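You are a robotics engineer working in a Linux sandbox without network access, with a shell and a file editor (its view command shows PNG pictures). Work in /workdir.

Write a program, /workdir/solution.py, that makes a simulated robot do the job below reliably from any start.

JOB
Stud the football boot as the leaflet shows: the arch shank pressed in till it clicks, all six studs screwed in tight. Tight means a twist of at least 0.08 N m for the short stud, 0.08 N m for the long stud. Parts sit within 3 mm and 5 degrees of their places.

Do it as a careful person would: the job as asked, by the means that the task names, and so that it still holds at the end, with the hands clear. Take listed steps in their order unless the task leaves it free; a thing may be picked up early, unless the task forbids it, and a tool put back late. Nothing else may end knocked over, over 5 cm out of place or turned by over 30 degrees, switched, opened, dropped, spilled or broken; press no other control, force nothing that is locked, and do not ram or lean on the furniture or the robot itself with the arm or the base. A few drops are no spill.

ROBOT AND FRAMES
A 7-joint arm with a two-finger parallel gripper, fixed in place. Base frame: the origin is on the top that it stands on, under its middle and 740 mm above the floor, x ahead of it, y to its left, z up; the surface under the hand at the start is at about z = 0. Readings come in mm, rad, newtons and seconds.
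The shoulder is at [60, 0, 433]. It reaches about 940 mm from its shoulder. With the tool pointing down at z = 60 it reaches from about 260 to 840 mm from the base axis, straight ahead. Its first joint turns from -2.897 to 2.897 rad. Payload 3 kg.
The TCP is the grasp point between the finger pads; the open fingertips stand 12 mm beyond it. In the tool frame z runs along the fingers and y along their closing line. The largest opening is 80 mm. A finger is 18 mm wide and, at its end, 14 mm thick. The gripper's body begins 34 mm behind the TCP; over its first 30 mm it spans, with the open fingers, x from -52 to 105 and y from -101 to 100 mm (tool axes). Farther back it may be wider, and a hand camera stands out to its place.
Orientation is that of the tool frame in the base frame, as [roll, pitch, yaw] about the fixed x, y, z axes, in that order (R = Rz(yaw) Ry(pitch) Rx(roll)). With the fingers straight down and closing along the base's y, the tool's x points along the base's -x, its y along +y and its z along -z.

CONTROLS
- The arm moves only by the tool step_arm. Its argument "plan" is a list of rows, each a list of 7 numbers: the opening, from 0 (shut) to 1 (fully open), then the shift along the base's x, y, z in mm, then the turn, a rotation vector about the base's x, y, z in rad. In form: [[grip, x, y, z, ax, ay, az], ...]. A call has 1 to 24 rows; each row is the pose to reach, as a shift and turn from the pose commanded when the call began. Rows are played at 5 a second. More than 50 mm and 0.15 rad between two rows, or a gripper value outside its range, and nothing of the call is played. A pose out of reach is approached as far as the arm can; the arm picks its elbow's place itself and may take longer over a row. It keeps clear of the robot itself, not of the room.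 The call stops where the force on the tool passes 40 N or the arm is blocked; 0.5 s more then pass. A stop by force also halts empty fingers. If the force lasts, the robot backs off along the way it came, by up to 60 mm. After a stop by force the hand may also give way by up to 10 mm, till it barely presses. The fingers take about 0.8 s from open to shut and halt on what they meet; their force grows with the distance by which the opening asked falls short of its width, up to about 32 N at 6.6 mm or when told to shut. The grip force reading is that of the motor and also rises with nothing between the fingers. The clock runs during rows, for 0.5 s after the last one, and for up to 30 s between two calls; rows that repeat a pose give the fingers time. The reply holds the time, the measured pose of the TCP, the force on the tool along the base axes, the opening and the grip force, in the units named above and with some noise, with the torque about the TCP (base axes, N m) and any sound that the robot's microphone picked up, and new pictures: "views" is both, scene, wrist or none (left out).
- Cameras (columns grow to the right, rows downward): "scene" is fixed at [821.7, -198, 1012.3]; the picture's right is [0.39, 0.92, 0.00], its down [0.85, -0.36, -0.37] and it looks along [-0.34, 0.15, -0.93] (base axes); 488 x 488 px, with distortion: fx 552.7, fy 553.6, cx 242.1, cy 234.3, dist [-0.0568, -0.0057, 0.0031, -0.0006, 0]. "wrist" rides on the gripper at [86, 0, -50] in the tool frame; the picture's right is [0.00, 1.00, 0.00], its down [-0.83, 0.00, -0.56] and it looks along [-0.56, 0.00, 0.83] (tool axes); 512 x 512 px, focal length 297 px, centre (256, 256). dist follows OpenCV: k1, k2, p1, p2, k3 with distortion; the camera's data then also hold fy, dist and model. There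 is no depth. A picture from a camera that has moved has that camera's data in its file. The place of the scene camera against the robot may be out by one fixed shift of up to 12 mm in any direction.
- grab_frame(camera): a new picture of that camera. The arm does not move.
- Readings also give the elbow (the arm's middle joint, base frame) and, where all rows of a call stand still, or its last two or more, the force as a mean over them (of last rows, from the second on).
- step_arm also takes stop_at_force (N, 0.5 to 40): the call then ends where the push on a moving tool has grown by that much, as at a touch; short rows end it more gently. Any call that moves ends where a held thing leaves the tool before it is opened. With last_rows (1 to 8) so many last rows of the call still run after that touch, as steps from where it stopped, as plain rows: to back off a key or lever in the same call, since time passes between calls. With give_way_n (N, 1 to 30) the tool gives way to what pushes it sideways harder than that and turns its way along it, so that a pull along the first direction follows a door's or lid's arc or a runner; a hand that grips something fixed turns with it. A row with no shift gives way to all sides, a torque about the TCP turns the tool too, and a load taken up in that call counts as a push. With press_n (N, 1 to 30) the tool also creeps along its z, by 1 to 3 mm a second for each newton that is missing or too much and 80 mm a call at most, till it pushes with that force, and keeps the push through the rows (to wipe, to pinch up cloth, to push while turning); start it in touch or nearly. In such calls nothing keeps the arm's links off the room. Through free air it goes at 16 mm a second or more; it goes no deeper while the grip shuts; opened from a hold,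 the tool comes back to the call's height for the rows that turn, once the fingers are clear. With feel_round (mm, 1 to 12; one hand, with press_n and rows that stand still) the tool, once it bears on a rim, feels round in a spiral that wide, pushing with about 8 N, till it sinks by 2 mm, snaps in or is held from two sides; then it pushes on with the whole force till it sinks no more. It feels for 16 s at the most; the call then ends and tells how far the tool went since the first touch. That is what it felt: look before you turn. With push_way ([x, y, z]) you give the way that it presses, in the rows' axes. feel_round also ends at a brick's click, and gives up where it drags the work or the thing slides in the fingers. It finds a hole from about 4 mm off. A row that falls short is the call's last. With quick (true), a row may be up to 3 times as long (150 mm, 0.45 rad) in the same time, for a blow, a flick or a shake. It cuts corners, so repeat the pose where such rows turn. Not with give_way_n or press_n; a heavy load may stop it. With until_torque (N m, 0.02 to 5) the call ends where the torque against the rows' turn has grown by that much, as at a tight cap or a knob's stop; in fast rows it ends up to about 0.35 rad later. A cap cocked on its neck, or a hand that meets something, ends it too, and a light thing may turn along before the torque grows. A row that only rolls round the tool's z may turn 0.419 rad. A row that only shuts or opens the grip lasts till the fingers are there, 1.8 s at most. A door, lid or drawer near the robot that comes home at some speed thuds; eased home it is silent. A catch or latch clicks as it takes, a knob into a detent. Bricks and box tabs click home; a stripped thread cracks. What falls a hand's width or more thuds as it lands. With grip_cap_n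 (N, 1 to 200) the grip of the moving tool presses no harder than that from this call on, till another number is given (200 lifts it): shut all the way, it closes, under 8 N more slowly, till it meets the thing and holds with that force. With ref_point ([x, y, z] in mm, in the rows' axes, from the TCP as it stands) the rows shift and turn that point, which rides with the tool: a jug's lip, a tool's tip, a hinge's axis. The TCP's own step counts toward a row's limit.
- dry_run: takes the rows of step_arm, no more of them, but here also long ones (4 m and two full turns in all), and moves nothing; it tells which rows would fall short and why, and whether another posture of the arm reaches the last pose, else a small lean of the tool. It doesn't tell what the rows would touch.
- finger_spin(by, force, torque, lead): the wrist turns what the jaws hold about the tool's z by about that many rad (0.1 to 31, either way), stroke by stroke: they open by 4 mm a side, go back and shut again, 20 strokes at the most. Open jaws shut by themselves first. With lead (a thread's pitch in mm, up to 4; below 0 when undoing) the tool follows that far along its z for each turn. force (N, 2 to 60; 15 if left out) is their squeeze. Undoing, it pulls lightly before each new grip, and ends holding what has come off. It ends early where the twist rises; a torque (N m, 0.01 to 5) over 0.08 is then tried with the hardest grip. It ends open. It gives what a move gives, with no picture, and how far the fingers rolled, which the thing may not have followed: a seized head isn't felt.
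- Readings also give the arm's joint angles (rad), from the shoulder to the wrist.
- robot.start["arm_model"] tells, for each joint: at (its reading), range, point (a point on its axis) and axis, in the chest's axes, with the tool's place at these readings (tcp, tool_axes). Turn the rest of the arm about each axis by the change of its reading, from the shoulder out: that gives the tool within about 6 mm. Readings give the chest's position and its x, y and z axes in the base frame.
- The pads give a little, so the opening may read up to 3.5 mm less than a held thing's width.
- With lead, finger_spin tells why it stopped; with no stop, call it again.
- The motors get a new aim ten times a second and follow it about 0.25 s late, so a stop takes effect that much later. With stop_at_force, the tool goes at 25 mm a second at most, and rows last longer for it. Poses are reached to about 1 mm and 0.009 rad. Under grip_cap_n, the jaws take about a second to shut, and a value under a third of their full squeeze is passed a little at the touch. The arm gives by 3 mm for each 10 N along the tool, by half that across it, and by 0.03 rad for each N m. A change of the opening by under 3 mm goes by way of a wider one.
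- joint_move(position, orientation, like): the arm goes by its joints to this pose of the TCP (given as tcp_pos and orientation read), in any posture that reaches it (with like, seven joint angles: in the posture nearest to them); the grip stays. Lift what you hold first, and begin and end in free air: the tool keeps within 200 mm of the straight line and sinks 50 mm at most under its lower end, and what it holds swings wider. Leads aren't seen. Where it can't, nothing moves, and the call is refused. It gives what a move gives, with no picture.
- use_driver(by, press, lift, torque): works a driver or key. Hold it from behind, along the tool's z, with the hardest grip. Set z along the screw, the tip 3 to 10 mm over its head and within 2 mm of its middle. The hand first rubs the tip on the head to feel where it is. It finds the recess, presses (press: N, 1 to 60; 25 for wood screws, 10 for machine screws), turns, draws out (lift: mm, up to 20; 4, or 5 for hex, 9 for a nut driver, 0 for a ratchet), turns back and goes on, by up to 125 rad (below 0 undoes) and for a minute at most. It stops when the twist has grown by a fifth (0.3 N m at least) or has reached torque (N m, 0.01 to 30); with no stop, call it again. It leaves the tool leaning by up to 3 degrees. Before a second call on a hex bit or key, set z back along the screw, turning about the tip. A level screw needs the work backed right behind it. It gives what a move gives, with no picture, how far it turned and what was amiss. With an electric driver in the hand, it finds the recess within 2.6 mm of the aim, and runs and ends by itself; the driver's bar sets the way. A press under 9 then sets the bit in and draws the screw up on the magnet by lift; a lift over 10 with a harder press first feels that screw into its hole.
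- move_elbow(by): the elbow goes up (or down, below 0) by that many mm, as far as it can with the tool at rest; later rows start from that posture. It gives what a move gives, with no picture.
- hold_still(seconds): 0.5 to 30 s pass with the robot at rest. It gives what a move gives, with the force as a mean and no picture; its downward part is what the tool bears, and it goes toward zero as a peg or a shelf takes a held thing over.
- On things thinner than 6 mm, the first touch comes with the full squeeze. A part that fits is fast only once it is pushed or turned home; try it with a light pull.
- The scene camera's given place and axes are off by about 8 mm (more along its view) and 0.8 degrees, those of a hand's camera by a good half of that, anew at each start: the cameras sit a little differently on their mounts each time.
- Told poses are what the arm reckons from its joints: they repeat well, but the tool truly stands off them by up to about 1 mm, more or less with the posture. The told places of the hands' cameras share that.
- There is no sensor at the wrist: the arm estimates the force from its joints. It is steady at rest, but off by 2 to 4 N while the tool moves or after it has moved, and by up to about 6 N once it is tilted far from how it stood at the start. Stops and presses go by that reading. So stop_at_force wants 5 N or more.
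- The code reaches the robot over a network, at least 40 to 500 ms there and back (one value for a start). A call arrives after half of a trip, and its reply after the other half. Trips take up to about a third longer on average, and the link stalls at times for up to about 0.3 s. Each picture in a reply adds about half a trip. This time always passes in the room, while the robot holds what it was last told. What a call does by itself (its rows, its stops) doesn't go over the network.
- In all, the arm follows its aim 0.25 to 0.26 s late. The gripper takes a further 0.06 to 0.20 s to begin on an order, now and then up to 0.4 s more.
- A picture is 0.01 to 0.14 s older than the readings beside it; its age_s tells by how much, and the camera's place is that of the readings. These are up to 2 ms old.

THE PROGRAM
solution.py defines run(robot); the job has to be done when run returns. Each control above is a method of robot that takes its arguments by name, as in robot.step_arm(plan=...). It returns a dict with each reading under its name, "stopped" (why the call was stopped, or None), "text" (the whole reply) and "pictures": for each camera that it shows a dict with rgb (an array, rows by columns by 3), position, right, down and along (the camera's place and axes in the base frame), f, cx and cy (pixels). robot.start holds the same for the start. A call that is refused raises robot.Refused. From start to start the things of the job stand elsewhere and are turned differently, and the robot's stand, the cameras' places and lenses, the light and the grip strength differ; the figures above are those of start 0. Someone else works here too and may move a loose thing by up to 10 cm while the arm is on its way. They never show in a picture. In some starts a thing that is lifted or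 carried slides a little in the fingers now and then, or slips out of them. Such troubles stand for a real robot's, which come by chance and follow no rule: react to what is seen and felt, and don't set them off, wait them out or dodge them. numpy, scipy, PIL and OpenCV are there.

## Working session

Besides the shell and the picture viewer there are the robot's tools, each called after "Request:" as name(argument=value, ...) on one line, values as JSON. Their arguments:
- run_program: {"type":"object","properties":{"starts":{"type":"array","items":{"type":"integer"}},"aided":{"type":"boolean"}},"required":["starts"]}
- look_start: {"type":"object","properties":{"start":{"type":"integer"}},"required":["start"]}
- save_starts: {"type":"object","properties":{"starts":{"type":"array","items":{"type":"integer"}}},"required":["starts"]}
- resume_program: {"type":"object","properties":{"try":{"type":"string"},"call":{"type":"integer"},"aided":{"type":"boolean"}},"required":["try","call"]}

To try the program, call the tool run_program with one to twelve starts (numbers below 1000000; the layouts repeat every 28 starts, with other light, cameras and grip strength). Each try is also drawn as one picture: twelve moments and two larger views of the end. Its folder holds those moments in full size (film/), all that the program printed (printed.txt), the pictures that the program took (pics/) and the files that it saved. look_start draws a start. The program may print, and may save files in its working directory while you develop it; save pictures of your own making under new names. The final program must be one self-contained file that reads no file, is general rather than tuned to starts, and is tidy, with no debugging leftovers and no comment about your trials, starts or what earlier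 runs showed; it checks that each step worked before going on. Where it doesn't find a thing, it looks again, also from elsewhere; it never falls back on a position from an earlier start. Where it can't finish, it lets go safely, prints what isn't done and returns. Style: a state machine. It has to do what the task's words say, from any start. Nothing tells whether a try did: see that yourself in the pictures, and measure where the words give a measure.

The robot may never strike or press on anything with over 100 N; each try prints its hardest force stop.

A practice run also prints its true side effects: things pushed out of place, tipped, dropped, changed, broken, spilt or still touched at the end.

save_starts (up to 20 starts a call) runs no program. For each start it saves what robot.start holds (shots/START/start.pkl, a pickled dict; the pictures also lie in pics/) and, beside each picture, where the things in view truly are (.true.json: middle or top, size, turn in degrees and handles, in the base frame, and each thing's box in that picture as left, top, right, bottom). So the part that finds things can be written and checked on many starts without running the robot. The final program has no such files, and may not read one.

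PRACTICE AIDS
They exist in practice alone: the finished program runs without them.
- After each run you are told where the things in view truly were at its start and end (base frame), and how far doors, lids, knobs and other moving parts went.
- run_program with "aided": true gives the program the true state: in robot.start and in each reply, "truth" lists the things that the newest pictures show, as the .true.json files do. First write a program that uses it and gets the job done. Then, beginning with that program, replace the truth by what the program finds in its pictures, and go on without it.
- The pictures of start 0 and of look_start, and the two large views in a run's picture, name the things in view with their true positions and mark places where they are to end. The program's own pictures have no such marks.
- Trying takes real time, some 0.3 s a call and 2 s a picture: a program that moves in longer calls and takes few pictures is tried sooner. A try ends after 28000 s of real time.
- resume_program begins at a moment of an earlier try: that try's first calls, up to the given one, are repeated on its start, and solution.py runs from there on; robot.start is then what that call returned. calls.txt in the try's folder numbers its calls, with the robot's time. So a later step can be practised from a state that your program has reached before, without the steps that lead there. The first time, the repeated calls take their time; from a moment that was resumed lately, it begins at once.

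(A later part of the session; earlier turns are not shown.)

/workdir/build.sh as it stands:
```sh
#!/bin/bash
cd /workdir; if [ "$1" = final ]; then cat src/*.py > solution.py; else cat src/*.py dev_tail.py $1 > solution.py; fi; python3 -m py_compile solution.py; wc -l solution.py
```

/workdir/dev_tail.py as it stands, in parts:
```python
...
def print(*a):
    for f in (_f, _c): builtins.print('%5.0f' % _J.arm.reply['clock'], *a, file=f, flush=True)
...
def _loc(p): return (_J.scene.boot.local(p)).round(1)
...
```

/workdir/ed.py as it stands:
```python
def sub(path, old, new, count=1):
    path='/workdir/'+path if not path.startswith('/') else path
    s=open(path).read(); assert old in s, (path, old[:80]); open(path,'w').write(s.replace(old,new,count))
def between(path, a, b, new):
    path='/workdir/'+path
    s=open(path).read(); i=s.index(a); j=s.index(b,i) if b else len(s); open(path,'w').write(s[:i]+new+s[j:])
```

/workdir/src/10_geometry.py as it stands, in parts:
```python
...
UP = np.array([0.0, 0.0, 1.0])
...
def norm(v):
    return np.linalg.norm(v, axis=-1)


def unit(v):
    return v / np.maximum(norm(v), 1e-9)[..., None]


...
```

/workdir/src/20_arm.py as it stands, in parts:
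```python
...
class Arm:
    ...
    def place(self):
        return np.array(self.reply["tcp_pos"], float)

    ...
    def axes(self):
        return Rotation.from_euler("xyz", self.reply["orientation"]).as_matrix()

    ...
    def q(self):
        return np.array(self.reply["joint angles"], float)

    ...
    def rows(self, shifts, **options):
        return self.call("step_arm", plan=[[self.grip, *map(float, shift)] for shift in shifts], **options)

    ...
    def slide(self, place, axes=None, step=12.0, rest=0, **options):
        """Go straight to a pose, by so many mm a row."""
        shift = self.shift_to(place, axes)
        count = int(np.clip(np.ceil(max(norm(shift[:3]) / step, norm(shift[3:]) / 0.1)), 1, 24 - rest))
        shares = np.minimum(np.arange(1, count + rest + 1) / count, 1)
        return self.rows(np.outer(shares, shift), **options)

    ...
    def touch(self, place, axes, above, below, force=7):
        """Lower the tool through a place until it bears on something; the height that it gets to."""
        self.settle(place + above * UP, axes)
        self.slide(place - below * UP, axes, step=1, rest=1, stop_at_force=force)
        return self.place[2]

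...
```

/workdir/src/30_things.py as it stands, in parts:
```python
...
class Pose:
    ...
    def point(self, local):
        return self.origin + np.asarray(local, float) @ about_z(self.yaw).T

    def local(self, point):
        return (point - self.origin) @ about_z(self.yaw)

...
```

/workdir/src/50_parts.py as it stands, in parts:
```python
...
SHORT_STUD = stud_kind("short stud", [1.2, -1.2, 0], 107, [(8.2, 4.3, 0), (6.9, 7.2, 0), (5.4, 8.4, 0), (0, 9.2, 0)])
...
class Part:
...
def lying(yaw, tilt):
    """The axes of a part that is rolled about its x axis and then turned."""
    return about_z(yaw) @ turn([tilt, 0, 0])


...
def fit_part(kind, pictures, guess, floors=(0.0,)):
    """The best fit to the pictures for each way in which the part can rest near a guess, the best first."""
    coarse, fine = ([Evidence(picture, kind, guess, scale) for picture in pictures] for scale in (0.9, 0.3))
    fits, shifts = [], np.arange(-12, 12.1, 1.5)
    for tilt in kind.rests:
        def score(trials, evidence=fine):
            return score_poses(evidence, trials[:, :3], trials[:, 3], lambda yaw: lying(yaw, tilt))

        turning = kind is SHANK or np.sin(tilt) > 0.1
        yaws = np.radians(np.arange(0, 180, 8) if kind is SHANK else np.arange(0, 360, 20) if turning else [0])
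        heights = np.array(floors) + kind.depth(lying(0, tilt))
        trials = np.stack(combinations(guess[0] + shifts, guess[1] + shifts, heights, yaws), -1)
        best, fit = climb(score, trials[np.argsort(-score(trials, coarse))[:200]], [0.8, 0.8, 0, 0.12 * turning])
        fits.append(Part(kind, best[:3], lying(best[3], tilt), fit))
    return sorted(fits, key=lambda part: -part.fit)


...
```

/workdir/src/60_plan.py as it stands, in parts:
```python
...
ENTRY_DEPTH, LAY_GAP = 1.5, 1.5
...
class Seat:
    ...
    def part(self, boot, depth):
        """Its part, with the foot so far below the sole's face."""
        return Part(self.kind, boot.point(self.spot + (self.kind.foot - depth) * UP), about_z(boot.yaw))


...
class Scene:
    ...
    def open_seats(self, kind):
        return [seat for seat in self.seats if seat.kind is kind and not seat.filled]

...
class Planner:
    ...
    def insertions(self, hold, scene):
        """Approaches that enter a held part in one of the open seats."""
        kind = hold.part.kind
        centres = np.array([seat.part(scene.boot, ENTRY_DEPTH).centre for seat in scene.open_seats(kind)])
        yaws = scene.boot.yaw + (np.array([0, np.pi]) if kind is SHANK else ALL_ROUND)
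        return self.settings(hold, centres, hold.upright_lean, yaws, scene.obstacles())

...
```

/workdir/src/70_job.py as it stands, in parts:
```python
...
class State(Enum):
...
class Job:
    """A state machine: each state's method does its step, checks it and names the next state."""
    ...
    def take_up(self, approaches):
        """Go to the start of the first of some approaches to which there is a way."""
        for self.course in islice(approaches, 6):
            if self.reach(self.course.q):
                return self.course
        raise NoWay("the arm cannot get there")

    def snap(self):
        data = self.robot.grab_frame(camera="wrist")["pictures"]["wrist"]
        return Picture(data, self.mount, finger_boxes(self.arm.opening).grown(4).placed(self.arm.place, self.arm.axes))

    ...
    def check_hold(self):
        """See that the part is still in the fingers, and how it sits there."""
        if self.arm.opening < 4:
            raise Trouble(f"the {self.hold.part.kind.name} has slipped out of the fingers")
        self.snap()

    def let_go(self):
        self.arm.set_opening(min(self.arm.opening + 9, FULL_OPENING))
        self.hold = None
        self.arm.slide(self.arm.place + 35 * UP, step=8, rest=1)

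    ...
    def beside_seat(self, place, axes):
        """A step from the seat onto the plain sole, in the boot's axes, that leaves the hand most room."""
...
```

```bash
cd /workdir; for d in $(ls -d runs/* | tail -4); do echo == $d; cut -c1-230 $d/notes.txt | head -70; done
```

```text
== runs/020_start112
   50 survey 1 leaf [-69.9 190.4] 2.8 s358,91:14 s372,38:14 s59,91:14 s183,107:12 a-177,-87:8 l-220,-169:6 l-123,132:5
   82 found arch shank [-177.1  -88.7 -122.1] t0 504 Terr [0.4 1.  0. ] t0
   97   pick lean 0 up 0 [ 0. -0. 11.] 33.0 
  120   true hold error [-0.4  1.   0.5] tilt 0 vs 0 w 15.9
  138   in [-27.2    0.95] clicks 0
  150 HEARD ['slide', 'touch', 'is_home'] ['heard: snap'] snap
  156   pressed, clicks 1
  179 found short stud [ 357.7   91.9 -117.7] t0 127 Terr [0.2 1.4 0.2] t0
  188   pick lean 8 up 8 [ 0. -0.  6.] 34.0 
  204   true hold error [ 0.3 -0.7 -0.8] tilt 1 vs 0 w 16.8
  216   in [26. 27.] clicks 0
  954   tight after 74.1
  975 found short stud [ 372.    39.7 -117.7] t0 132 Terr [0.  1.7 0.2] t0
  984   pick lean -12 up -12 [0. 0. 6.] 34.0 
  999   true hold error [-0.5  0.8  0.3] tilt 0 vs 0 w 16.6
 1017   in [73.15 21.05] clicks 0
 1253   tight after 41.2
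 1296 found short stud [  58.9   91.2 -117.7] t0 142 Terr [0.  0.6 0.2] t0
 1306   pick lean -8 up -8 [ 0. -0.  6.] 34.0 
 1327   true hold error [ 0.7 -0.2 -0.7] tilt 0 vs 0 w 16.3
 1346   in [ 26.  -26.2] clicks 0
 1553   tight after 38.8
 1575 found short stud [ 182.9  106.9 -117.7] t0 139 Terr [-0.   1.1  0.2] t0
 1583   pick lean 0 up 0 [ 0. -0.  6.] 34.0 
 1597   true hold error [-0.1  0.7 -0.2] tilt 0 vs 0 w 16.3
 1620   in [ 73.15 -24.2 ] clicks 0
 1859   tight after 41.8
 1884 found long stud [-220.5 -164.7 -117.7] t0 87 Terr [ 0.9  0.9 -0.4] t0
 1894   pick lean 0 up 0 [ 0. -0.  6.] 34.0 
 1914   true hold error [ 0.9 -0.1  0. ] tilt 1 vs 0 w 16.6
 1951 INSERT: the arm does not get to its aim
 1960   true hold error [ 1.4  0.3 -0.3] tilt 0 vs 0 w 16.3
 1975   laid [  -0.  -220.  -116.2] t0
 1992 found long stud [  -1.2 -219.9 -117.7] t0 84 Terr [ 0.7  0.6 -0.4] t0
 1998   pick lean 0 up 0 [ 0. -0.  6.] 34.0 
 2013   true hold error [-0.2 -0.2  0.8] tilt 0 vs 0 w 16.8
 2041 INSERT: the arm does not get to its aim
 2048   true hold error [ 0.6 -0.7  0.4] tilt 0 vs 0 w 16.3
 2063   laid [  -0.  -220.  -116.2] t0
 2076 found long stud [  -1.  -221.3 -117.7] t0 64 Terr [ 1.6  2.  -0.4] t0
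 2085   pick lean 0 up 0 [0. 0. 6.] 34.0 
 2105   true hold error [0.5 0.4 1. ] tilt 0 vs 0 w 16.3
 2145 STOP 597 ['slide', 'touch', 'insert', 'run'] stopped in row 3: the force on the tool passed its limit at 40 N (the readings are from after the stop); the c [-77.1  21.4  18.9] [ 0.13  0.2   0.02  2.82 -0.07  0.13  0.21]
 2171 STOP 613 ['slide', 'settle', 'touch', 'insert'] stopped in row 2: the force on the tool passed its limit at 40 N (the readings are from after the stop); the c [-78.6  20.7  17.5] [ 0.12  0.2   0.03  2.83 -0.06  0.1   0.2 ]
 2172 INSERT: the arm was stopped: stopped in row 2: the force on the tool passed its limit at 40 N (the readings are from after the stop); the commanded pose is now the measured one
 2180   true hold error [-0.   0.7  3.5] tilt 0 vs 0 w 16.3
 2193   laid [  -0.  -220.  -116.2] t0
 2210 found long stud [   0.5 -220.5 -117.7] t0 80 Terr [ 1.   0.1 -0.4] t0
 2219   pick lean 0 up 0 [ 0. -0.  6.] 34.0 
 2239   true hold error [-1.3  0.2  0. ] tilt 1 vs 0 w 16.6
 2290 STOP 679 ['slide', 'touch', 'insert', 'run'] stopped in row 3: the force on the tool passed its limit at 40 N (the readings are from after the stop); the c [-78.   20.1  18.1] [-0.35  0.23  0.35  2.8  -0.59  0.15 -1.25]
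 2298 STOP 684 ['slide', 'touch', 'insert', 'run'] stopped in row 3: the force on the tool passed its limit at 40 N (the readings are from after the stop); the c [-78.5  22.3  18.3] [-0.36  0.23  0.38  2.8  -0.57  0.15 -1.26]
 2348 INSERT: the arm does not get to its aim
 2354   true hold error [-0.9 -0.4  2.6] tilt 0 vs 0 w 16.3
 2368   laid [  -0.  -220.  -116.2] t0
 2384 found long stud [  -0.4 -219.8 -117.7] t0 77 Terr [ 0.9  0.5 -0.4] t0
 2393   pick lean 0 up 0 [ 0. -0.  6.] 34.0 
 2412   true hold error [-0.3  0.2 -0.3] tilt 1 vs 0 w 16.6
 2443 INSERT: the arm does not get to its aim
 2451   true hold error [-1.5  0.4  1.7] tilt 0 vs 0 w 16.3
 2465   laid [  -0.  -220.  -116.2] t0
 2482 found long stud [   1.4 -221.3 -117.7] t0 79 Terr [ 1.1  1.  -0.4] t0
 2490   pick lean 0 up 0 [ 0. -0.  6.] 34.0 
 2511   true hold error [1.1 0.6 1.4] tilt 0 vs 0 w 16.3
 2562 STOP 832 ['slide', 'settle', 'touch', 'insert'] stopped in row 2: the force on the tool passed its limit at 40 N (the readings are from after the stop); the c [-77.9  21.1  19.4] [ 0.53  0.21 -0.25  2.82  0.48  0.11  1.13]
 2563 INSERT: the arm was stopped: stopped in row 2: the force on the tool passed its limit at 40 N (the readings are from after the stop); the commanded pose is now the measured one
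 2571   true hold error [ 0.7 -0.3  2.3] tilt 2 vs 0 w 16.6
 2585   laid [  -0.  -220.  -116.2] t0
 2602 found long stud [  -1.  -219.8 -117.7] t0 79 Terr [ 1.5  0.5 -0.4] t0
 2608   pick lean 0 up 0 [ 0. -0.  6.] 34.0 
== runs/020_start113
   45 survey 1 leaf [  1.3 166. ] 1.9 s93,104:12 s351,-22:12 s222,-76:12 s252,164:10 a-161,11:8 l78,-107:7 l-49,-112:3
   78 found arch shank [-163.4   10.9 -122. ] t0 476 Terr [-0.1 -0.9  0. ] t0
   87   pick lean -4 up -4 [ 0. -0. 11.] 68.0 LAY -4
  110   true hold error [0.5 0.3 1.6] tilt 1 vs 0 w 51.2
  118   laid [  80.  -220.  -120.5] t0
  135 found arch shank [  80.2 -219.  -122. ] t0 429 Terr [-0.4 -0.7  0. ] t0
  139   pick lean 0 up 0 [ 0. -0. 11.] 33.0 
  155   true hold error [-0.2  0.5  2.5] tilt 0 vs 0 w 15.8
  169 HEARD ['slide', 'touch', 'insert'] ['heard: snap'] snap
  175   in [-27.2    0.95] clicks 1
  190   pressed, clicks 1
  228 found short stud [  92.8  105.  -117.6] t0 128 Terr [-0.5 -0.7  0.2] t0
  236   pick lean 0 up 0 [ 0. -0.  6.] 34.0 
  252   true hold error [-0.7  0.  -0.2] tilt 1 vs 0 w 16.8
  271   in [26. 27.] clicks 0
  469   tight after 38.5
  489 found short stud [ 352.5  -21.8 -117.6] t0 132 Terr [-1.  -0.5  0.2] t0
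  496   pick lean -4 up -4 [ 0. -0.  6.] 34.0 
  513   true hold error [ 0.8  0.4 -0. ] tilt 0 vs 0 w 16.8
  530   in [73.15 21.05] clicks 0
  729   tight after 38.5
  747 found short stud [ 223.5  -76.6 -117.6] t0 141 Terr [0.2 0.1 0.2] t0
  753   pick lean 0 up 0 [ 0. -0.  6.] 34.0 
  769   true hold error [1.  0.2 0.3] tilt 1 vs 0 w 17.2
  799   in [ 26.  -26.2] clicks 0
  991   tight after 38.4
 1012 found short stud [ 252.4  165.3 -119. ] t180 107 Terr [-0.2 -0.7  0.3] t180
 1023   pick lean -32 up 148 [0.  0.  8.5] 34.0 LAY 48
 1037   true hold error [-0.1 -0.1 -0.6] tilt 100 vs 100 w 16.8
 1047   laid [  80.  -220.  -117.2] t100
 1067 found short stud [  81.8 -215.1 -119.2] t90 144 Terr [-0.5 -0.7  0.2] t90
 1077   pick lean 24 up -66 [ 2. -0.  9.] 34.0 
 1090 STOP 382 ['travel', 'reach', 'take_up', 'insert'] the held thing left the tool; the commanded pose is now the measured one [151.6 -26.8 -27.9] [ 0.62  0.72 -0.26  2.05  1.9   0.73 -0.56]
 1093 INSERT: the arm was stopped: the held thing left the tool; the commanded pose is now the measured one
 1118 survey 2 leaf [  1.5 168.5] 1.9 s146,-127:13 l78,-107:12 l-54,-110:10
 1146 found short stud [ 147.4 -127.4 -119.2] t90 148 Terr [-0.9  0.3  0.2] t90
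 1153   pick lean 24 up -66 [ 2. -0.  9.] 34.0 
 1175   true hold error [-0.  -0.   0.4] tilt 0 vs 0 w 16.8
 1192   in [ 73.15 -24.2 ] clicks 0
 1414   tight after 40.4
 1431 found long stud [  81.3 -106.9 -117.6] t0 84 Terr [-0.6  0.2 -0.4] t0
 1443   pick lean 0 up 0 [ 0. -0.  6.] 34.0 
 1457   true hold error [0.5 0.7 0.7] tilt 1 vs 0 w 16.8
 1495 INSERT: the arm does not get to its aim
 1502   true hold error [ 1.4 -0.   2. ] tilt 0 vs 0 w 16.8
 1515   laid [  80.  -220.  -116.1] t0
 1529 found long stud [  80.5 -220.3 -117.6] t0 69 Terr [-0.7 -0.4 -0.4] t0
 1537   pick lean 0 up 0 [ 0. -0.  6.] 34.0 
 1551   true hold error [0.6 0.2 0.5] tilt 1 vs 0 w 16.8
 1575   in [-78.5   20.95] clicks 0
 1888   tight after 49.2
 1906 found long stud [ -50.3 -110.4 -117.6] t0 110 Terr [-1.  -0.5 -0.4] t0
 1918   pick lean 0 up 0 [ 0. -0.  6.] 34.0 
 1934   true hold error [ 0.6 -0.4 -0. ] tilt 1 vs 0 w 16.8
 1941 STOP 655 ['slide', 'settle', 'touch', 'insert'] stopped in row 3: the force on the tool passed its limit at 40 N (the readings are from after the stop); the c [-78.5 -21.5  16.7] [ 0.5   0.28  0.16  2.69 -0.28  0.18 -0.12]
 1942 INSERT: the arm was stopped: stopped in row 3: the force on the tool passed its limit at 40 N (the readings are from after the stop); the commanded pose is now the measured one
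 1942 STOP 656 ['slide', 'ease_off', 'recover', 'run'] stopped in row 2: the force on the tool changed by as much as was asked; the commanded pose now lies on the ro [-78.5 -21.5  16.7] [ 0.5   0.28  0.16  2.69 -0.29  0.18 -0.12]
 1943 STOP 657 ['travel', 'reach', 'take_up', 'lay_down'] the force on the tool passed its limit at 40 N (the readings are from after the stop); the commanded pose is n [-78.5 -22.1  21.8] [ 0.48  0.26  0.18  2.69 -0.27  0.21 -0.1
 1945 LAY_DOWN: the arm was stopped: the force on the tool passed its limit at 40 N (the readings are from after the stop); the commanded pose is now the measured one
 1945 STOP 658 ['slide', 'ease_off', 'recover', 'run'] stopped in row 2: the force on the tool changed by as much as was asked; the commanded pose now lies on the ro [-78.5 -21.8  22.2] [ 0.48  0.26  0.18  2.69 -0.27  0.2  -0.13]
 1950   true hold error [ 0.5 -0.3  6.3] tilt 1 vs 0 w 16.5
 1962   laid [  80.  -220.  -116.1] t0
 1976 found long stud [  80.5 -220.1 -117.6] t0 61 Terr [-0.6  0.4 -0.4] t0
 1984   pick lean 0 up 0 [ 0. -0.  6.] 34.0 
 2000   true hold error [ 0.3 -0.3  1.5] tilt 0 vs 0 w 16.8
 2047 STOP 726 ['slide', 'settle', 'touch', 'insert'] stopped in row 2: the force on the tool passed its limit at 40 N (the readings are from after the stop); the c [-79.2 -21.4  17.8] [ 0.71  0.27  0.01  2.69 -0.    0.18  0.73]
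 2048 INSERT: the arm was stopped: stopped in row 2: the force on the tool passed its limit at 40 N (the readings are from after the stop); the commanded pose is now the measured one
 2055   true hold error [-0.6 -0.4  1.8] tilt 0 vs 0 w 16.8
 2068   laid [  80.  -220.  -116.1] t0
 2085 found long stud [  81.6 -220.1 -117.6] t0 62 Terr [-0.8 -0.6 -0.4] t0
== runs/020_start115
   79 survey 1 leaf [-63.2 174.9] -2.5 s39,-163:14 s166,-140:13 s143,46:11 a-117,-82:10 s228,68:10 l84,-148:7 l31,125:5
  102 found arch shank [-117.1  -82.1 -122.1] t0 489 Terr [-0.7 -0.   0. ] t0
  107   pick lean 12 up 12 [ 0. -0. 11.] 33.0 
  124   true hold error [ 0.1 -0.3  0.6] tilt 1 vs 0 w 16.2
  141   in [-27.2    0.95] clicks 0
  145 HEARD ['slide', 'touch', 'is_home'] ['heard: snap'] snap
  151   pressed, clicks 1
  191 found short stud [  39.5 -164.5 -117.7] t0 134 Terr [-0.8 -0.3  0.2] t0
  200   pick lean -4 up -4 [0. 0. 6.] 34.0 
  221   true hold error [-0.2 -0.3  0. ] tilt 0 vs 0 w 16.8
  242   in [26. 27.] clicks 0
  658   tight after 54.5
  699 found short stud [ 166.9 -141.6 -119.3] t90 140 Terr [ 0.5 -0.1  1.2] t0
  769 APPROACH: the short stud cannot be reached
  802 found short stud [ 143.1   45.6 -117.7] t0 136 Terr [-0.4  0.4  0.2] t0
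  813   pick lean -12 up -12 [ 0. -0.  6.] 34.0 
  828   true hold error [-0.3  0.6 -0.7] tilt 0 vs 0 w 16.8
  849   in [73.15 21.05] clicks 0
 1066   tight after 43.0
 1088 found short stud [ 227.4   67.1 -117.7] t0 137 Terr [-1.1  0.3  0.2] t0
 1098   pick lean 0 up 0 [ 0. -0.  6.] 34.0 
 1121 INSERT: the arm cannot get there
 1128   true hold error [ 1.1  0.4 -0.6] tilt 0 vs 0 w 16.8
 1141   laid [-240.  -180.  -116.2] t0
 1157 found short stud [-240.5 -179.2 -117.7] t0 142 Terr [-1.1  0.   0.2] t0
 1163   pick lean 0 up 0 [ 0. -0.  6.] 34.0 
 1202   true hold error [ 0.8 -0.1  0.1] tilt 0 vs 0 w 16.5
 1223   in [ 26.  -26.2] clicks 0
 1560   tight after 45.8
 1609 found short stud [ 166.4 -140.7 -117.7] t0 141 Terr [-1.   0.4  0.2] t0
 1694   pick lean -24 up -24 [-7. -0. 10.] 78.0 LAY -24
 1702 STOP 456 ['slide', 'grip', 'run', 'run'] stopped in row 2: the force on the tool changed by as much as was asked; the commanded pose now lies on the ro [ 138.  -149.3  -99. ] [-0.18  0.82  0.36  2.73  1.81 -0.2   1.5 ]
 1707 GRIP: the short stud was not gripped
 1707 STOP 459 ['slide', 'ease_off', 'recover', 'run'] stopped in row 6: the force on the tool changed by as much as was asked; the commanded pose now lies on the ro [ 125.5 -137.7  -31.8] [-0.55  0.73  0.67  2.72  2.15 -0.48  1.1
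 1710 STOP 461 ['travel', 'reach', 'look', 'look_closely'] the force on the tool passed its limit at 40 N (the readings are from after the stop); the commanded pose is n [ 124.9 -138.1  -26.5] [-0.6   0.75  0.7   2.7   2.18 -0.53 
 1712 INSPECT: the arm was stopped: the force on the tool passed its limit at 40 N (the readings are from after the stop); the commanded pose is now the measured one
 1732 ABSENT short stud [ 166.4 -140.7 -117.7] t0 141 Terr [ 6.  65.4  0.2] t180
 1763 survey 2 leaf [-62.9 175.2] -2.4 s112,-180:11 l88,-146:7 l33,126:1
 1789 found short stud [ 115.3 -181.1 -119. ] t180 155 Terr [-1.5  0.6  0.3] t180
 1813   pick lean -32 up 148 [ 0.  -0.   8.5] 34.0 LAY 48
 1834   true hold error [-2.5  0.6  0.7] tilt 100 vs 100 w 16.8
 1847   laid [-240.  -180.  -117.3] t100
 1868 found short stud [-240.1 -184.1 -119.3] t90 144 Terr [-0.3  0.3  0.2] t90
 1876   pick lean 28 up -62 [ 2.  -0.   9.5] 34.0 
 1899   true hold error [ 0.4 -0.7 -0.3] tilt 0 vs 0 w 16.5
 1915   in [ 73.15 -24.2 ] clicks 0
 2120   tight after 38.5
 2140 found long stud [  85.4 -144.2 -117.7] t0 86 Terr [-0.7  1.6 -0.4] t0
 2161   pick lean -8 up -8 [ 0. -0.  6.] 34.0 
 2191   true hold error [-0.9 -0.4  0.1] tilt 1 vs 0 w 16.8
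 2248 INSERT: the arm does not get to its aim
 2254   true hold error [-1.   0.4  2.1] tilt 0 vs 0 w 16.5
 2266   laid [-240.  -180.  -116.2] t0
 2277 found long stud [-240.3 -179.4 -117.7] t0 76 Terr [-0.9  0.1 -0.4] t0
 2285   pick lean 0 up 0 [ 0. -0.  6.] 34.0 
 2302   true hold error [ 0.8  0.2 -0.3] tilt 1 vs 0 w 16.8
 2347 STOP 730 ['slide', 'settle', 'touch', 'insert'] stopped in row 3: the force on the tool passed its limit at 40 N (the readings are from after the stop); the c [-78.3  19.6  18.3] [ 0.3   0.27 -0.18  2.7   0.25  0.18  0.4 ]
 2348 INSERT: the arm was stopped: stopped in row 3: the force on the tool passed its limit at 40 N (the readings are from after the stop); the commanded pose is now the measured one
 2354   true hold error [-0.5 -0.5  1. ] tilt 1 vs 0 w 16.5
 2363   laid [-240.  -180.  -116.2] t0
 2381 found long stud [-240.9 -179.2 -117.7] t0 86 Terr [-0.4 -0.2 -0.4] t0
 2387   pick lean 0 up 0 [ 0. -0.  6.] 34.0 
 2404   true hold error [ 0.3 -0.1  0.2] tilt 0 vs 0 w 16.8
 2431 INSERT: the arm does not get to its aim
 2436   true hold error [-2.2 -0.2  0.7] tilt 0 vs 0 w 16.5
 2449   laid [-240.  -180.  -116.2] t0
 2462 found long stud [-238.1 -179.3 -117.7] t0 77 Terr [-1.4 -0.3 -0.4] t0
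 2469   pick lean 0 up 0 [ 0. -0.  6.] 34.0 
 2486   true hold error [ 2.2 -0.2  0.6] tilt 1 vs 0 w 16.8
 2588 STOP 877 ['slide', 'settle', 'touch', 'insert'] stopped in row 2: the force on the tool passed its limit at 40 N (the readings are from after the stop); the c [-79.6  21.5  16.1] [ 0.06  0.27 -0.    2.7  -0.02  0.17 -0.19]
== runs/020_start123
   42 survey 1 leaf [ 65.2 148.9] -3.2 s111,1:14 s40,89:11 s135,95:11 s164,-63:11 l-141,-155:5 a-358,52:4 l45,-131:3
   68 found arch shank [-361.    52.6 -121.6] t0 419 Terr [0.2 1.  0. ] t0
   72   pick lean 0 up 0 [ 0. -0. 11.] 33.0 
   88   true hold error [-0.9 -0.4 -0.6] tilt 0 vs 0 w 16.2
   99 HEARD ['slide', 'touch', 'insert'] ['heard: snap'] snap
  105   in [-27.2    0.95] clicks 1
  118   pressed, clicks 1
  136 found short stud [ 113.7    0.8 -109.1] t42 148 Terr [ 0.9  0.3 -1.1] t0
  152   pick lean -36 up 4 [-2.   -0.08 10.  ] 35.0 LAY -36
  164 LAY_DOWN: the arm cannot get there
  172   true hold error [1.9 0.4 0.4] tilt 40 vs 13 w 16.5
  185   laid [  80.  -260.  -115.4] t13
  197 found short stud [  81.4 -260.2 -118.1] t42 137 Terr [-0.   0.3 -1.1] t42
  203   pick lean 0 up 42 [-4. -0.  6.] 34.0 
  221   true hold error [ 0.4 -0.8 -0.4] tilt 3 vs 0 w 16.8
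  233   in [26. 27.] clicks 0
  428   tight after 38.5
  451 found short stud [  40.3   89.4 -118.1] t42 128 Terr [-0.4  0.9  0.9] t0
  451 PUSH
  492 survey 2 leaf [ 64.1 170.7] -5.0 s40,90:12 s134,95:11 s162,-63:11 l46,-130:8 l-139,-155:6
  534 found short stud [  40.    89.3 -118.1] t42 127 Terr [0.1 1.3 0.9] t0
  549   pick lean -4 up 36 [-2.    0.08  6.  ] 35.0 LAY -4
  567   true hold error [ 0.2  0.  -0.9] tilt 1 vs 42 w 16.8
  579   laid [  80.  -260.  -116.6] t42
  594 found short stud [  80.5 -260.1 -117.2] t0 164 Terr [-0.7  0.2  0.2] t0
  600   pick lean 0 up 0 [ 0. -0.  6.] 34.0 
  615   true hold error [-0.4  1.1  1.3] tilt 1 vs 0 w 16.8
  630   in [73.15 21.05] clicks 0
  825   tight after 38.7
  849 found short stud [ 134.8   95.2 -118.1] t42 132 Terr [ 0.8 -0.1  0.9] t0
  868   pick lean 0 up 32 [ 0.   -0.12  6.  ] 35.0 LAY 0
  884   true hold error [ 1.4  1.3 -0.5] tilt 0 vs 42 w 17.1
  893   laid [  80.  -260.  -116.6] t42
  912 found short stud [  81.6 -261.3 -117.2] t0 141 Terr [0.2 0.4 0.2] t0
  921   pick lean 0 up 0 [ 0. -0.  6.] 34.0 
  936   true hold error [ 0.8 -0.4  0.3] tilt 0 vs 0 w 16.8
  955   in [ 26.  -26.2] clicks 0
 1144   tight after 38.4
 1165 found short stud [ 163.1  -63.1 -117.2] t0 136 Terr [-0.1  0.1  0.2] t0
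 1172   pick lean 4 up 4 [ 0. -0.  6.] 34.0 
 1187   true hold error [ 0.3 -0.   0.1] tilt 0 vs 0 w 16.8
 1202   in [ 73.15 -24.2 ] clicks 0
 1416   tight after 39.4
 1433 found long stud [  45.1 -130.2 -117.2] t0 81 Terr [-0.1  0.3 -0.4] t0
 1446   pick lean 0 up 0 [ 0. -0.  6.] 34.0 
 1457   true hold error [-1.1 -0.5 -0.5] tilt 0 vs 0 w 16.8
 1501 INSERT: the arm does not get to its aim
 1509   true hold error [-1.5 -0.6  0.9] tilt 1 vs 0 w 16.8
 1518   laid [  80.  -220.  -115.7] t0
 1532 found long stud [  81.9 -219.8 -117.2] t0 66 Terr [-0.  -0.1 -0.4] t0
 1540   pick lean 0 up 0 [ 0. -0.  6.] 34.0 
 1557   true hold error [-0.8 -0.5 -0.4] tilt 1 vs 0 w 16.8
 1601 INSERT: the arm does not get to its aim
 1607   true hold error [-0.9 -0.5  0.8] tilt 0 vs 0 w 16.8
 1618   laid [  80.  -220.  -115.7] t0
 1635 found long stud [  81.2 -221.1 -117.2] t0 58 Terr [-0.3  0.3 -0.4] t0
 1641   pick lean 0 up 0 [ 0. -0.  6.] 34.0 
 1655   true hold error [0.6 0.6 0. ] tilt 0 vs 0 w 16.8
 1679 INSERT: the arm does not get to its aim
 1686   true hold error [-0.5  0.5  0.9] tilt 0 vs 0 w 16.8
 1696   laid [  80.  -220.  -115.7] t0
 1708 found long stud [  80.  -220.4 -117.2] t0 72 Terr [-0.2  0.5 -0.4] t0
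 1716   pick lean 0 up 0 [ 0. -0.  6.] 34.0 
 1729   true hold error [ 0.3 -0.  -0.6] tilt 1 vs 0 w 16.8
 1796 INSERT: the arm does not get to its aim
 1802   true hold error [ 2.2 -0.4  2. ] tilt 1 vs 0 w 16.8
 1814   laid [  80.  -220.  -115.7] t0
 1831 found long stud [  78.5 -217.1 -117.2] t0 72 Terr [ 0.4  0.3 -0.4] t0
 1837   pick lean 0 up 0 [ 0. -0.  6.] 34.0 
 1852   true hold error [-0.7 -0.1  0.1] tilt 0 vs 0 w 16.8
```

```bash
cd /workdir; awk '($1>=204 && $1<=330) || ($1>=900 && $1<=1255)' runs/020_start112/detail.txt | grep -E "touch|spin|tight| in " | cut -c1-200 | head -60
```

```text
  210    touch [24.95 19.81 15.84] [1.0, 1.5, 2.1] True 16.8
  213    touch [25.33 27.22 14.44] [2.7, 0.7, 3.5] True 16.8
  216   in [26. 27.] clicks 0
  294    spin 18.0 0.115 (17.994, False) 7 [25.9 27.3 18.3] [1.2, -0.2, 1.0] None
  905    spin 6.0 0.09 (0.297, True) 2 [26.1 27.5 15.2] [1.5, 0.9, 0.7] 
  922    spin 6.0 0.09 (0.279, True) 2 [25.4 26.1 15.2] [-0.2, 1.7, 1.3] 
  938    spin 6.0 0.09 (0.035, True) 2 [26.  27.1 15.1] [-1.2, 0.7, 0.5] 
  952    touch [25.63 27.52 25.24] [0.1, 0.8, 2.1] True 0.0
  954   tight after 74.1
 1006    touch [71.56 12.61 16.74] [0.2, 1.7, 2.1] True 16.6
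 1014    touch [71.85 20.81 15.34] [0.3, 0.1, 0.9] True 16.6
 1017   in [73.15 21.05] clicks 0
 1089    spin 18.0 0.115 (17.994, False) 7 [73.2 21.1 18.5] [0.5, 1.7, 1.6] None
 1158    spin 18.0 0.115 (17.994, False) 7 [73.  20.9 16. ] [-1.2, 0.5, 1.9] None
 1181    spin 6.0 0.115 (1.501, True) 3 [72.9 21.3 15.6] [0.4, 1.5, 0.7] 
 1223    spin 6.0 0.115 (2.705, True) 6 [72.6 20.8 15.3] [0.4, 2.4, 0.7] 
 1239    spin 6.0 0.115 (0.035, True) 2 [73.3 21.3 15.3] [0.8, -0.8, 0.9] 
 1251    touch [73.65 21.01 25.34] [2.8, 1.6, 2.8] True 0.0
 1253   tight after 41.2
```

```bash
cd /workdir && awk '($1>=1914 && $1<=2172)' runs/020_start112/detail.txt | grep -E "touch|STOP|INSERT|hold" | cut -c1-130 | head -50; echo; awk '($1>=1551 && $1<=1945)' runs/020_start113/detail.txt | grep -E "touch|spin|STOP|INSERT|hold" | cut -c1-150 | head -40
```

```text
 1914   true hold error [ 0.9 -0.1  0. ] tilt 1 vs 0 w 16.6
 1921    touch [-78.24  12.91  15.84] [0.0, -0.7, 2.7] True 16.6
 1929    touch [-78.16  21.31  15.84] [1.5, -0.8, 3.2] True 16.6
 1937    touch [-77.25  20.11  15.84] [0.6, 2.7, 0.5] True 16.3
 1945    touch [-80.06  22.61  16.54] [0.1, 0.8, 1.1] True 16.3
 1951 INSERT: the arm does not get to its aim
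 1960   true hold error [ 1.4  0.3 -0.3] tilt 0 vs 0 w 16.3
 1971    touch [  -0.58 -220.24 -111.56] [0.0, 0.6, 1.6] True 16.3
 2009    gripped 16.8 INSERT
 2013   true hold error [-0.2 -0.2  0.8] tilt 0 vs 0 w 16.8
 2023    touch [-78.44  13.61  16.74] [1.1, -0.1, 1.4] True 16.8
 2029    touch [-78.75  20.91  16.64] [1.5, 0.8, -0.7] True 16.3
 2034    touch [-80.45  20.31  16.74] [1.3, 0.1, 0.4] True 16.6
 2041 INSERT: the arm does not get to its aim
 2048   true hold error [ 0.6 -0.7  0.4] tilt 0 vs 0 w 16.3
 2059    touch [   0.22 -219.93 -110.76] [1.7, 0.8, 2.2] True 16.3
 2100    gripped 16.6 INSERT
 2105   true hold error [0.5 0.4 1. ] tilt 0 vs 0 w 16.3
 2115    touch [-78.14  13.51  17.44] [1.0, 0.4, 0.2] True 16.3
 2123    touch [-78.25  21.11  17.24] [0.9, -0.1, 0.3] True 16.3
 2131    touch [-76.36  21.32  16.84] [-0.5, 0.1, 2.8] True 16.3
 2139    touch [-80.36  21.41  17.44] [2.0, 0.2, -0.5] True 16.3
 2145 STOP 597 ['slide', 'touch', 'insert', 'run'] stopped in row 3: the force on the tool passed its limit at 40 N (the readings 
 2146    touch [-77.06  21.41  18.94] [0.3, 1.0, 2.8] True 16.3
 2154    touch [-79.05  19.61  17.34] [0.6, -0.6, 1.0] True 16.3
 2163    touch [-78.96  23.31  17.44] [0.6, 0.6, 3.0] True 16.3
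 2171    touch [-78.35  18.71  17.34] [1.9, 0.7, 1.2] True 16.3
 2171 STOP 613 ['slide', 'settle', 'touch', 'insert'] stopped in row 2: the force on the tool passed its limit at 40 N (the readin
 2172 INSERT: the arm was stopped: stopped in row 2: the force on the tool passed its limit at 40 N (the readings are from after t

 1551   true hold error [0.6 0.2 0.5] tilt 1 vs 0 w 16.8
 1560    touch [-78.14  13.26  16.87] [-1.5, -0.2, -0.9] True 16.8
 1565    touch [-78.65  19.96  16.97] [0.6, -1.5, -1.3] True 16.8
 1572    touch [-74.85  21.56  16.17] [-0.2, -1.0, -2.1] True 16.8
 1655    spin 18.0 0.115 (17.994, False) 7 [-78.5  20.   19.8] [0.5, 1.0, -1.2] None
 1723    spin 18.0 0.115 (17.994, False) 7 [-78.5  19.9  13.1] [-0.1, -2.1, -2.7] None
 1746    spin 6.0 0.115 (1.937, True) 3 [-78.4  20.4  15.7] [-0.2, -0.1, -1.6] 
 1763    spin 6.0 0.115 (0.384, True) 2 [-78.2  20.   15.9] [0.5, 0.3, -0.9] 
 1816    spin 6.0 0.115 (4.817, True) 7 [-79.   19.7  14.1] [0.7, 0.4, 0.3] 
 1857    spin 6.0 0.115 (4.433, True) 5 [-78.6  20.8  16. ] [-0.8, 1.0, -1.0] 
 1874    spin 6.0 0.115 (0.035, True) 2 [-79.   20.7  14.6] [0.0, -0.1, 0.1] 
 1887    touch [-79.25  21.45  28.37] [-1.8, 0.0, -1.3] True 0.0
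 1930    gripped 16.8 INSERT
 1934   true hold error [ 0.6 -0.4 -0. ] tilt 1 vs 0 w 16.8
 1941    touch [-78.29 -13.74  16.17] [-0.6, -1.4, -0.5] True 16.8
 1941 STOP 655 ['slide', 'settle', 'touch', 'insert'] stopped in row 3: the force on the tool passed its limit at 40 N (the readings are from after th
 1942 INSERT: the arm was stopped: stopped in row 3: the force on the tool passed its limit at 40 N (the readings are from after the stop); the comman
 1942 STOP 656 ['slide', 'ease_off', 'recover', 'run'] stopped in row 2: the force on the tool changed by as much as was asked; the commanded pose now
 1943 STOP 657 ['travel', 'reach', 'take_up', 'lay_down'] the force on the tool passed its limit at 40 N (the readings are from after the stop); the c
 1945 STOP 658 ['slide', 'ease_off', 'recover', 'run'] stopped in row 2: the force on the tool changed by as much as was asked; the commanded pose now
```

```bash
cd /workdir && for s in 112 113 115 123; do echo == $s; grep -E " spin | tight after|  in \[|SCREW" runs/020_start$s/detail.txt | python3 -c "
import sys,re
line=''
for l in sys.stdin:
    m=re.search(r'spin \S+ (\S+) \((\S+), (\w+)\) (\d+) \[(.*?)\]',l)
    if m: line+=' %s%s/%s(z%s)'%(m[2][:5],'T' if m[3]=='True' else '',m[4],m[5].split()[2])
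    elif ' in [' in l: print(line); line=l[6:30].strip()+':'
    else: line+=' | '+l[6:50].strip()
print(line)
" | cut -c1-700; done; grep -n "finger_spin" runs/020_start112/calls.txt | head -5; sed -n 1,3p runs/020_start112/calls.txt
```

```text
== 112

in [-27.2    0.95] cli:
in [26. 27.] clicks 0: 17.99/7(z18.3) 17.99/7(z16.1) 2.566T/5(z15.2) 0.314T/2(z15.7) 1.117T/3(z15.4) 0.297T/2(z15.1) 0.384T/2(z15.1) 5.114T/9(z15.8) 0.297T/2(z15.5) 0.314T/2(z15.5) 6.004/6(z15.2) 0.262T/2(z15.3) 0.349T/2(z15.2) 0.279T/2(z15.2) 0.314T/2(z15.4) 0.297T/2(z15.3) 0.262T/2(z15.) 0.279T/2(z16.) 0.262T/2(z15.6) 0.279T/2(z15.2) 0.227T/2(z15.1) 1.344T/4(z15.2) 0.279T/2(z15.1) 1.955T/4(z15.1) 0.314T/2(z15.7) 0.297T/2(z15.2) 0.279T/2(z15.2) 0.035T/2(z15.1) | tight after 74.1
in [73.15 21.05] click: 17.99/7(z18.5) 17.99/7(z16.) 1.501T/3(z15.6) 2.705T/6(z15.3) 0.035T/2(z15.3) | tight after 41.2
in [ 26.  -26.2] click: 17.99/7(z17.8) 17.99/7(z16.5) 1.798T/3(z15.6) 0.035T/2(z15.4) | tight after 38.8
in [ 73.15 -24.2 ] cli: 17.99/7(z18.9) 17.99/7(z16.) 1.798T/3(z15.9) 3.019T/5(z15.2) 0.035T/2(z15.9) | tight after 41.8
== 113

in [-27.2    0.95] cli:
in [26. 27.] clicks 0: 17.99/7(z17.4) 17.99/7(z15.3) 1.553T/3(z15.3) 0.035T/2(z15.4) | tight after 38.5
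in [73.15 21.05] click: 17.99/7(z18.) 17.99/7(z14.4) 1.518T/4(z15.7) 0.035T/2(z15.6) | tight after 38.5
in [ 26.  -26.2] click: 17.99/7(z18.1) 17.99/7(z15.6) 1.449T/3(z15.4) 0.035T/2(z15.5) | tight after 38.4
in [ 73.15 -24.2 ] cli: 17.99/7(z16.9) 17.99/7(z15.6) 2.374T/3(z14.4) 0.559T/2(z15.6) 0.035T/2(z15.4) | tight after 40.4
in [-78.5   20.95] cli: 17.99/7(z19.8) 17.99/7(z13.1) 1.937T/3(z15.7) 0.384T/2(z15.9) 4.817T/7(z14.1) 4.433T/5(z16.) 0.035T/2(z14.6) | tight after 49.2
== 115

in [-27.2    0.95] cli:
in [26. 27.] clicks 0: 17.99/7(z16.7) 17.99/7(z15.7) 1.449T/4(z15.4) 0.384T/2(z15.5) 6.004/8(z15.6) 2.897T/5(z15.8) 0.384T/2(z15.7) 2.164T/3(z15.6) 0.384T/2(z15.4) 0.855T/2(z15.6) 0.279T/2(z15.6) 0.017T/2(z15.6) | tight after 54.5
in [73.15 21.05] click: 17.99/7(z18.5) 17.99/7(z14.8) 6.004/4(z15.8) 0.035T/2(z12.7) | tight after 43.0
in [ 26.  -26.2] click: 17.99/7(z16.3) 15.53/6(z16.1) 4.328T/4(z15.5) 3.176T/5(z15.4) 2.635T/3(z15.8) 1.117T/3(z15.5) 0.035T/2(z15.5) | tight after 45.8
in [ 73.15 -24.2 ] cli: 17.99/7(z19.5) 17.99/7(z16.3) 1.553T/3(z15.6) 0.035T/2(z15.4) | tight after 38.5
== 123

in [-27.2    0.95] cli:
in [26. 27.] clicks 0: 17.97/7(z17.2) 17.97/7(z14.4) 1.518T/3(z14.5) 0.035T/2(z15.9) | tight after 38.5
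in [73.15 21.05] click: 17.99/7(z16.7) 17.99/7(z14.2) 1.676T/3(z14.6) 0.035T/2(z15.6) | tight after 38.7
in [ 26.  -26.2] click: 17.99/7(z17.6) 17.99/7(z14.2) 1.449T/3(z14.7) 0.035T/2(z14.9) | tight after 38.4
in [ 73.15 -24.2 ] cli: 17.99/7(z16.6) 17.99/7(z14.5) 1.449T/4(z15.9) 0.209T/2(z16.) 0.052T/2(z14.7) | tight after 39.4
118:118 293.8 s finger_spin
122:122 363.5 s finger_spin
126:126 398.4 s finger_spin
130:130 416.9 s finger_spin
134:134 437.0 s finger_spin
1 0.2 s grab_frame
2 0.8 s grab_frame
3 3.9 s step_arm
```

```bash
cd /workdir && cat > tmp/probe3.py <<'EOF'


def _side(arm, tag):
    out=[]
    for ax,name in ((1,'y'),(0,'x')):
        d=unit(arm.axes[:,ax]*[1,1,0]); p0=arm.place; f0=np.array(arm.reply['contact_force'])
        for k in (2,-4,2):
            arm.rows([np.r_[k*d,0,0,0]]*2); out.append('%s%+.1f/%+.0f'%(name,(arm.place-p0)@d,(arm.reply['contact_force']-f0)@d))
        if tag=='ref': break
    print('   side',tag,' '.join(out),'z %.2f'%_loc(arm.place)[2])
_OFF=None
def _insert(self):
    global _OFF
    arm, scene, kind = self.arm, self.scene, self.hold.part.kind
    if _OFF is None: _OFF=np.random.default_rng(int(abs(arm.q[0])*1e4))
    course = self.take_up(self.planner.insertions(self.hold, scene)); self.check_hold()
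    self.seat = scene.open_seats(kind)[course.index]
    aim = course.place + ENTRY_DEPTH * UP
    beside = scene.boot.point(self.beside_seat(aim, course.axes)) - scene.boot.origin
    aim[2] = arm.touch(aim + beside, course.axes, 8, 8); print('  ref',kind.name,_loc(arm.place)); _side(arm,'ref')
    arm.slide(arm.place+6*UP,rest=1)
    r=_OFF.choice([0,2.5,3.5,4.5]); a=_OFF.uniform(0,6.28); off=r*np.array([np.cos(a),np.sin(a),0])
    z=arm.touch(aim+off,course.axes,6,6); print('  off',r,'depth %.2f'%(aim[2]-z),(arm.place-aim)[:2],arm.reply['contact_force'])
    if r==0: _side(arm,'first')
    t0=arm.reply['clock']
    arm.rows(np.zeros((4,6)),press_n=8,feel_round=5,push_way=[0,0,-1])
    print('  felt %.1fs depth %.2f'%(arm.reply['clock']-t0,aim[2]-arm.place[2]),(arm.place-aim)[:2],arm.reply['contact_force'],arm.opening,arm.reply['stopped'],[k for k in arm.reply if k not in self.robot.start])
    _side(arm,'after'); self.check_hold()
    self.seat.filled=self.seat.done=True; self.let_go(); self.snap()
    c=scene.boot.point(self.seat.spot); t=min([t for t in self.robot.last if t['name']==kind.name],key=lambda t:norm(t['centre']-c),default=None)
    print('  result',t and (scene.boot.local(np.array(t['centre']))-self.seat.spot).round(1),t and t['tilt'])
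    return State.CHOOSE
Job.insert=_insert
_init=Job.__init__
def _new(self,r): _init(self,r); s=self.scene.seats; self.scene.seats=s[5:]+s[1:3]+s[:1]
Job.__init__=_new; Job.MOST_TROUBLES=4
EOF
python3 - <<'EOF'
from ed import *
sub('src/50_parts.py',"fits.append(Part(kind, best[:3], lying(best[3], tilt), fit))","fits.append(Part(kind, best[:3], lying(best[3], tilt), fit + (tilt == 0) * (22 if kind is SHORT_STUD else 4)))")
EOF
./build.sh tmp/probe3.py
```

```text
1720 solution.py
```

Request:
run_program(starts=[112,114,116,117,120], aided=true)

```text
start 112: the program ran to its end; ended at 718 s after 371 calls; force stops 0; side effects: none; picture: runs/021_start112/film.png
truly, at the start (base frame, mm): arch shank middle [313.0, -53.0, 6.0], turned -146.0 degrees; short stud middle [848.0, 127.0, 10.0], turned 32.0 degrees; short stud middle [673.0, 142.0, 10.0], turned -156.0 degrees; short stud middle [862.0, 75.0, 10.0], turned 132.0 degrees; short stud middle [549.0, 126.0, 10.0], turned 105.0 degrees; long stud middle [270.0, -129.0, 11.0], turned -33.0 degrees; long stud middle [368.0, 165.0, 11.0], turned 110.0 degrees; leaflet middle [416.0, 319.0, 133.0], turned 3.0 degrees; short oak holder middle [240.0, 75.0, 7.0], turned 0.0 degrees
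truly, at the end (base frame, mm): arch shank middle [463.0, 36.0, 131.0], turned -179.0 degrees; short stud middle [848.0, 127.0, 10.0], turned 32.0 degrees; short stud middle [516.0, 62.0, 136.0], turned -151.0 degrees; short stud middle [563.0, 56.0, 136.0], turned 121.0 degrees; short stud middle [641.0, 129.0, 10.0], turned 72.0 degrees; long stud middle [412.0, 56.0, 139.0], turned 91.0 degrees; long stud middle [412.0, 14.0, 139.0], turned 57.0 degrees; leaflet middle [416.0, 319.0, 133.0], turned 3.0 degrees; short oak holder middle [240.0, 75.0, 7.0], turned 0.0 degrees

start 114: the program ran to its end; ended at 492 s after 320 calls; force stops 0; side effects: none; picture: runs/021_start114/film.png
truly, at the start (base frame, mm): arch shank middle [60.0, -296.0, 6.0], turned 7.0 degrees; short stud middle [251.0, -273.0, 10.0], turned -129.0 degrees; short stud middle [316.0, -722.0, 10.0], turned -11.0 degrees; long stud middle [69.0, -387.0, 11.0], turned -93.0 degrees; long stud middle [144.0, -525.0, 11.0], turned -155.0 degrees
truly, at the end (base frame, mm): arch shank middle [212.0, -373.0, 130.0], turned -45.0 degrees; short stud middle [251.0, -273.0, 10.0], turned -129.0 degrees; short stud middle [296.0, -429.0, 136.0], turned 179.0 degrees; short stud middle [267.0, -392.0, 136.0], turned 134.0 degrees; short stud middle [316.0, -722.0, 10.0], turned -11.0 degrees; long stud middle [190.0, -322.0, 139.0], turned -74.0 degrees; long stud middle [160.0, -352.0, 139.0], turned -148.0 degrees

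start 116: the program ran to its end; ended at 462 s after 294 calls; force stops 0; side effects: none; picture: runs/021_start116/film.png
truly, at the start (base frame, mm): arch shank middle [285.0, -117.0, 6.0], turned -119.0 degrees; short stud middle [386.0, -211.0, 10.0], turned -123.0 degrees; short stud middle [458.0, -274.0, 10.0], turned -169.0 degrees; short stud middle [739.0, -459.0, 10.0], turned -55.0 degrees; short stud middle [638.0, -392.0, 10.0], turned 84.0 degrees; long stud middle [419.0, 25.0, 11.0], turned -169.0 degrees; long oak holder middle [668.0, -336.0, 7.0], turned -45.0 degrees; leaflet middle [687.0, 21.0, 133.0], turned -48.0 degrees
truly, at the end (base frame, mm): arch shank middle [459.0, -125.0, 130.0], turned 135.0 degrees; short stud middle [386.0, -211.0, 10.0], turned -123.0 degrees; short stud middle [458.0, -274.0, 10.0], turned -169.0 degrees; short stud middle [515.0, -144.0, 136.0], turned -23.0 degrees; short stud middle [544.0, -182.0, 136.0], turned 93.0 degrees; long stud middle [437.0, -75.0, 139.0], turned 154.0 degrees; long stud middle [407.0, -104.0, 139.0], turned -151.0 degrees; long oak holder middle [668.0, -336.0, 7.0], turned -45.0 degrees; leaflet middle [687.0, 21.0, 133.0], turned -48.0 degrees

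start 117: the program ran to its end; ended at 485 s after 298 calls; force stops 1, the hardest at 40 N; side effects: none; picture: runs/021_start117/film.png
truly, at the start (base frame, mm): arch shank middle [321.0, 371.0, 6.0], turned 158.0 degrees; short stud middle [749.0, 70.0, 10.0], turned -92.0 degrees; short stud middle [679.0, 131.0, 10.0], turned 143.0 degrees; short stud middle [511.0, 143.0, 10.0], turned -78.0 degrees; short stud middle [493.0, 91.0, 10.0], turned -115.0 degrees; long stud middle [248.0, 114.0, 11.0], turned 3.0 degrees
truly, at the end (base frame, mm): arch shank middle [463.0, 236.0, 131.0], turned 180.0 degrees; short stud middle [749.0, 70.0, 10.0], turned -92.0 degrees; short stud middle [516.0, 262.0, 136.0], turned 160.0 degrees; short stud middle [563.0, 256.0, 136.0], turned -93.0 degrees; short stud middle [493.0, 91.0, 10.0], turned -115.0 degrees; long stud middle [412.0, 214.0, 139.0], turned 88.0 degrees; long stud middle [412.0, 256.0, 139.0], turned 122.0 degrees

start 120: the program ran to its end; ended at 541 s after 277 calls; force stops 0; side effects: none; picture: runs/021_start120/film.png
truly, at the start (base frame, mm): arch shank middle [303.0, -289.0, 6.0], turned 21.0 degrees; short stud middle [576.0, -22.0, 10.0], turned -30.0 degrees; short stud middle [480.0, -21.0, 10.0], turned 69.0 degrees; short stud middle [526.0, -245.0, 10.0], turned 138.0 degrees; short stud middle [885.0, -83.0, 10.0], turned -173.0 degrees; long stud middle [309.0, -57.0, 11.0], turned 61.0 degrees; long stud middle [408.0, -261.0, 11.0], turned 79.0 degrees; leaflet middle [457.0, 161.0, 133.0], turned -1.0 degrees; short oak holder middle [190.0, -75.0, 7.0], turned 0.0 degrees; long oak holder middle [710.0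, -115.0, 7.0], turned 0.0 degrees
truly, at the end (base frame, mm): arch shank middle [413.0, -114.0, 130.0], turned 180.0 degrees; short stud middle [513.0, -94.0, 136.0], turned -41.0 degrees; short stud middle [480.0, -21.0, 10.0], turned 69.0 degrees; short stud middle [526.0, -245.0, 10.0], turned 138.0 degrees; short stud middle [466.0, -88.0, 136.0], turned 43.0 degrees; long stud middle [362.0, -94.0, 139.0], turned -14.0 degrees; long stud middle [362.0, -136.0, 139.0], turned -30.0 degrees; leaflet middle [457.0, 161.0, 133.0], turned -1.0 degrees; short oak holder middle [190.0, -75.0, 7.0], turned 0.0 degrees; long oak holder middle [710.0, -115.0, 7.0], turned 0.0 degrees
```

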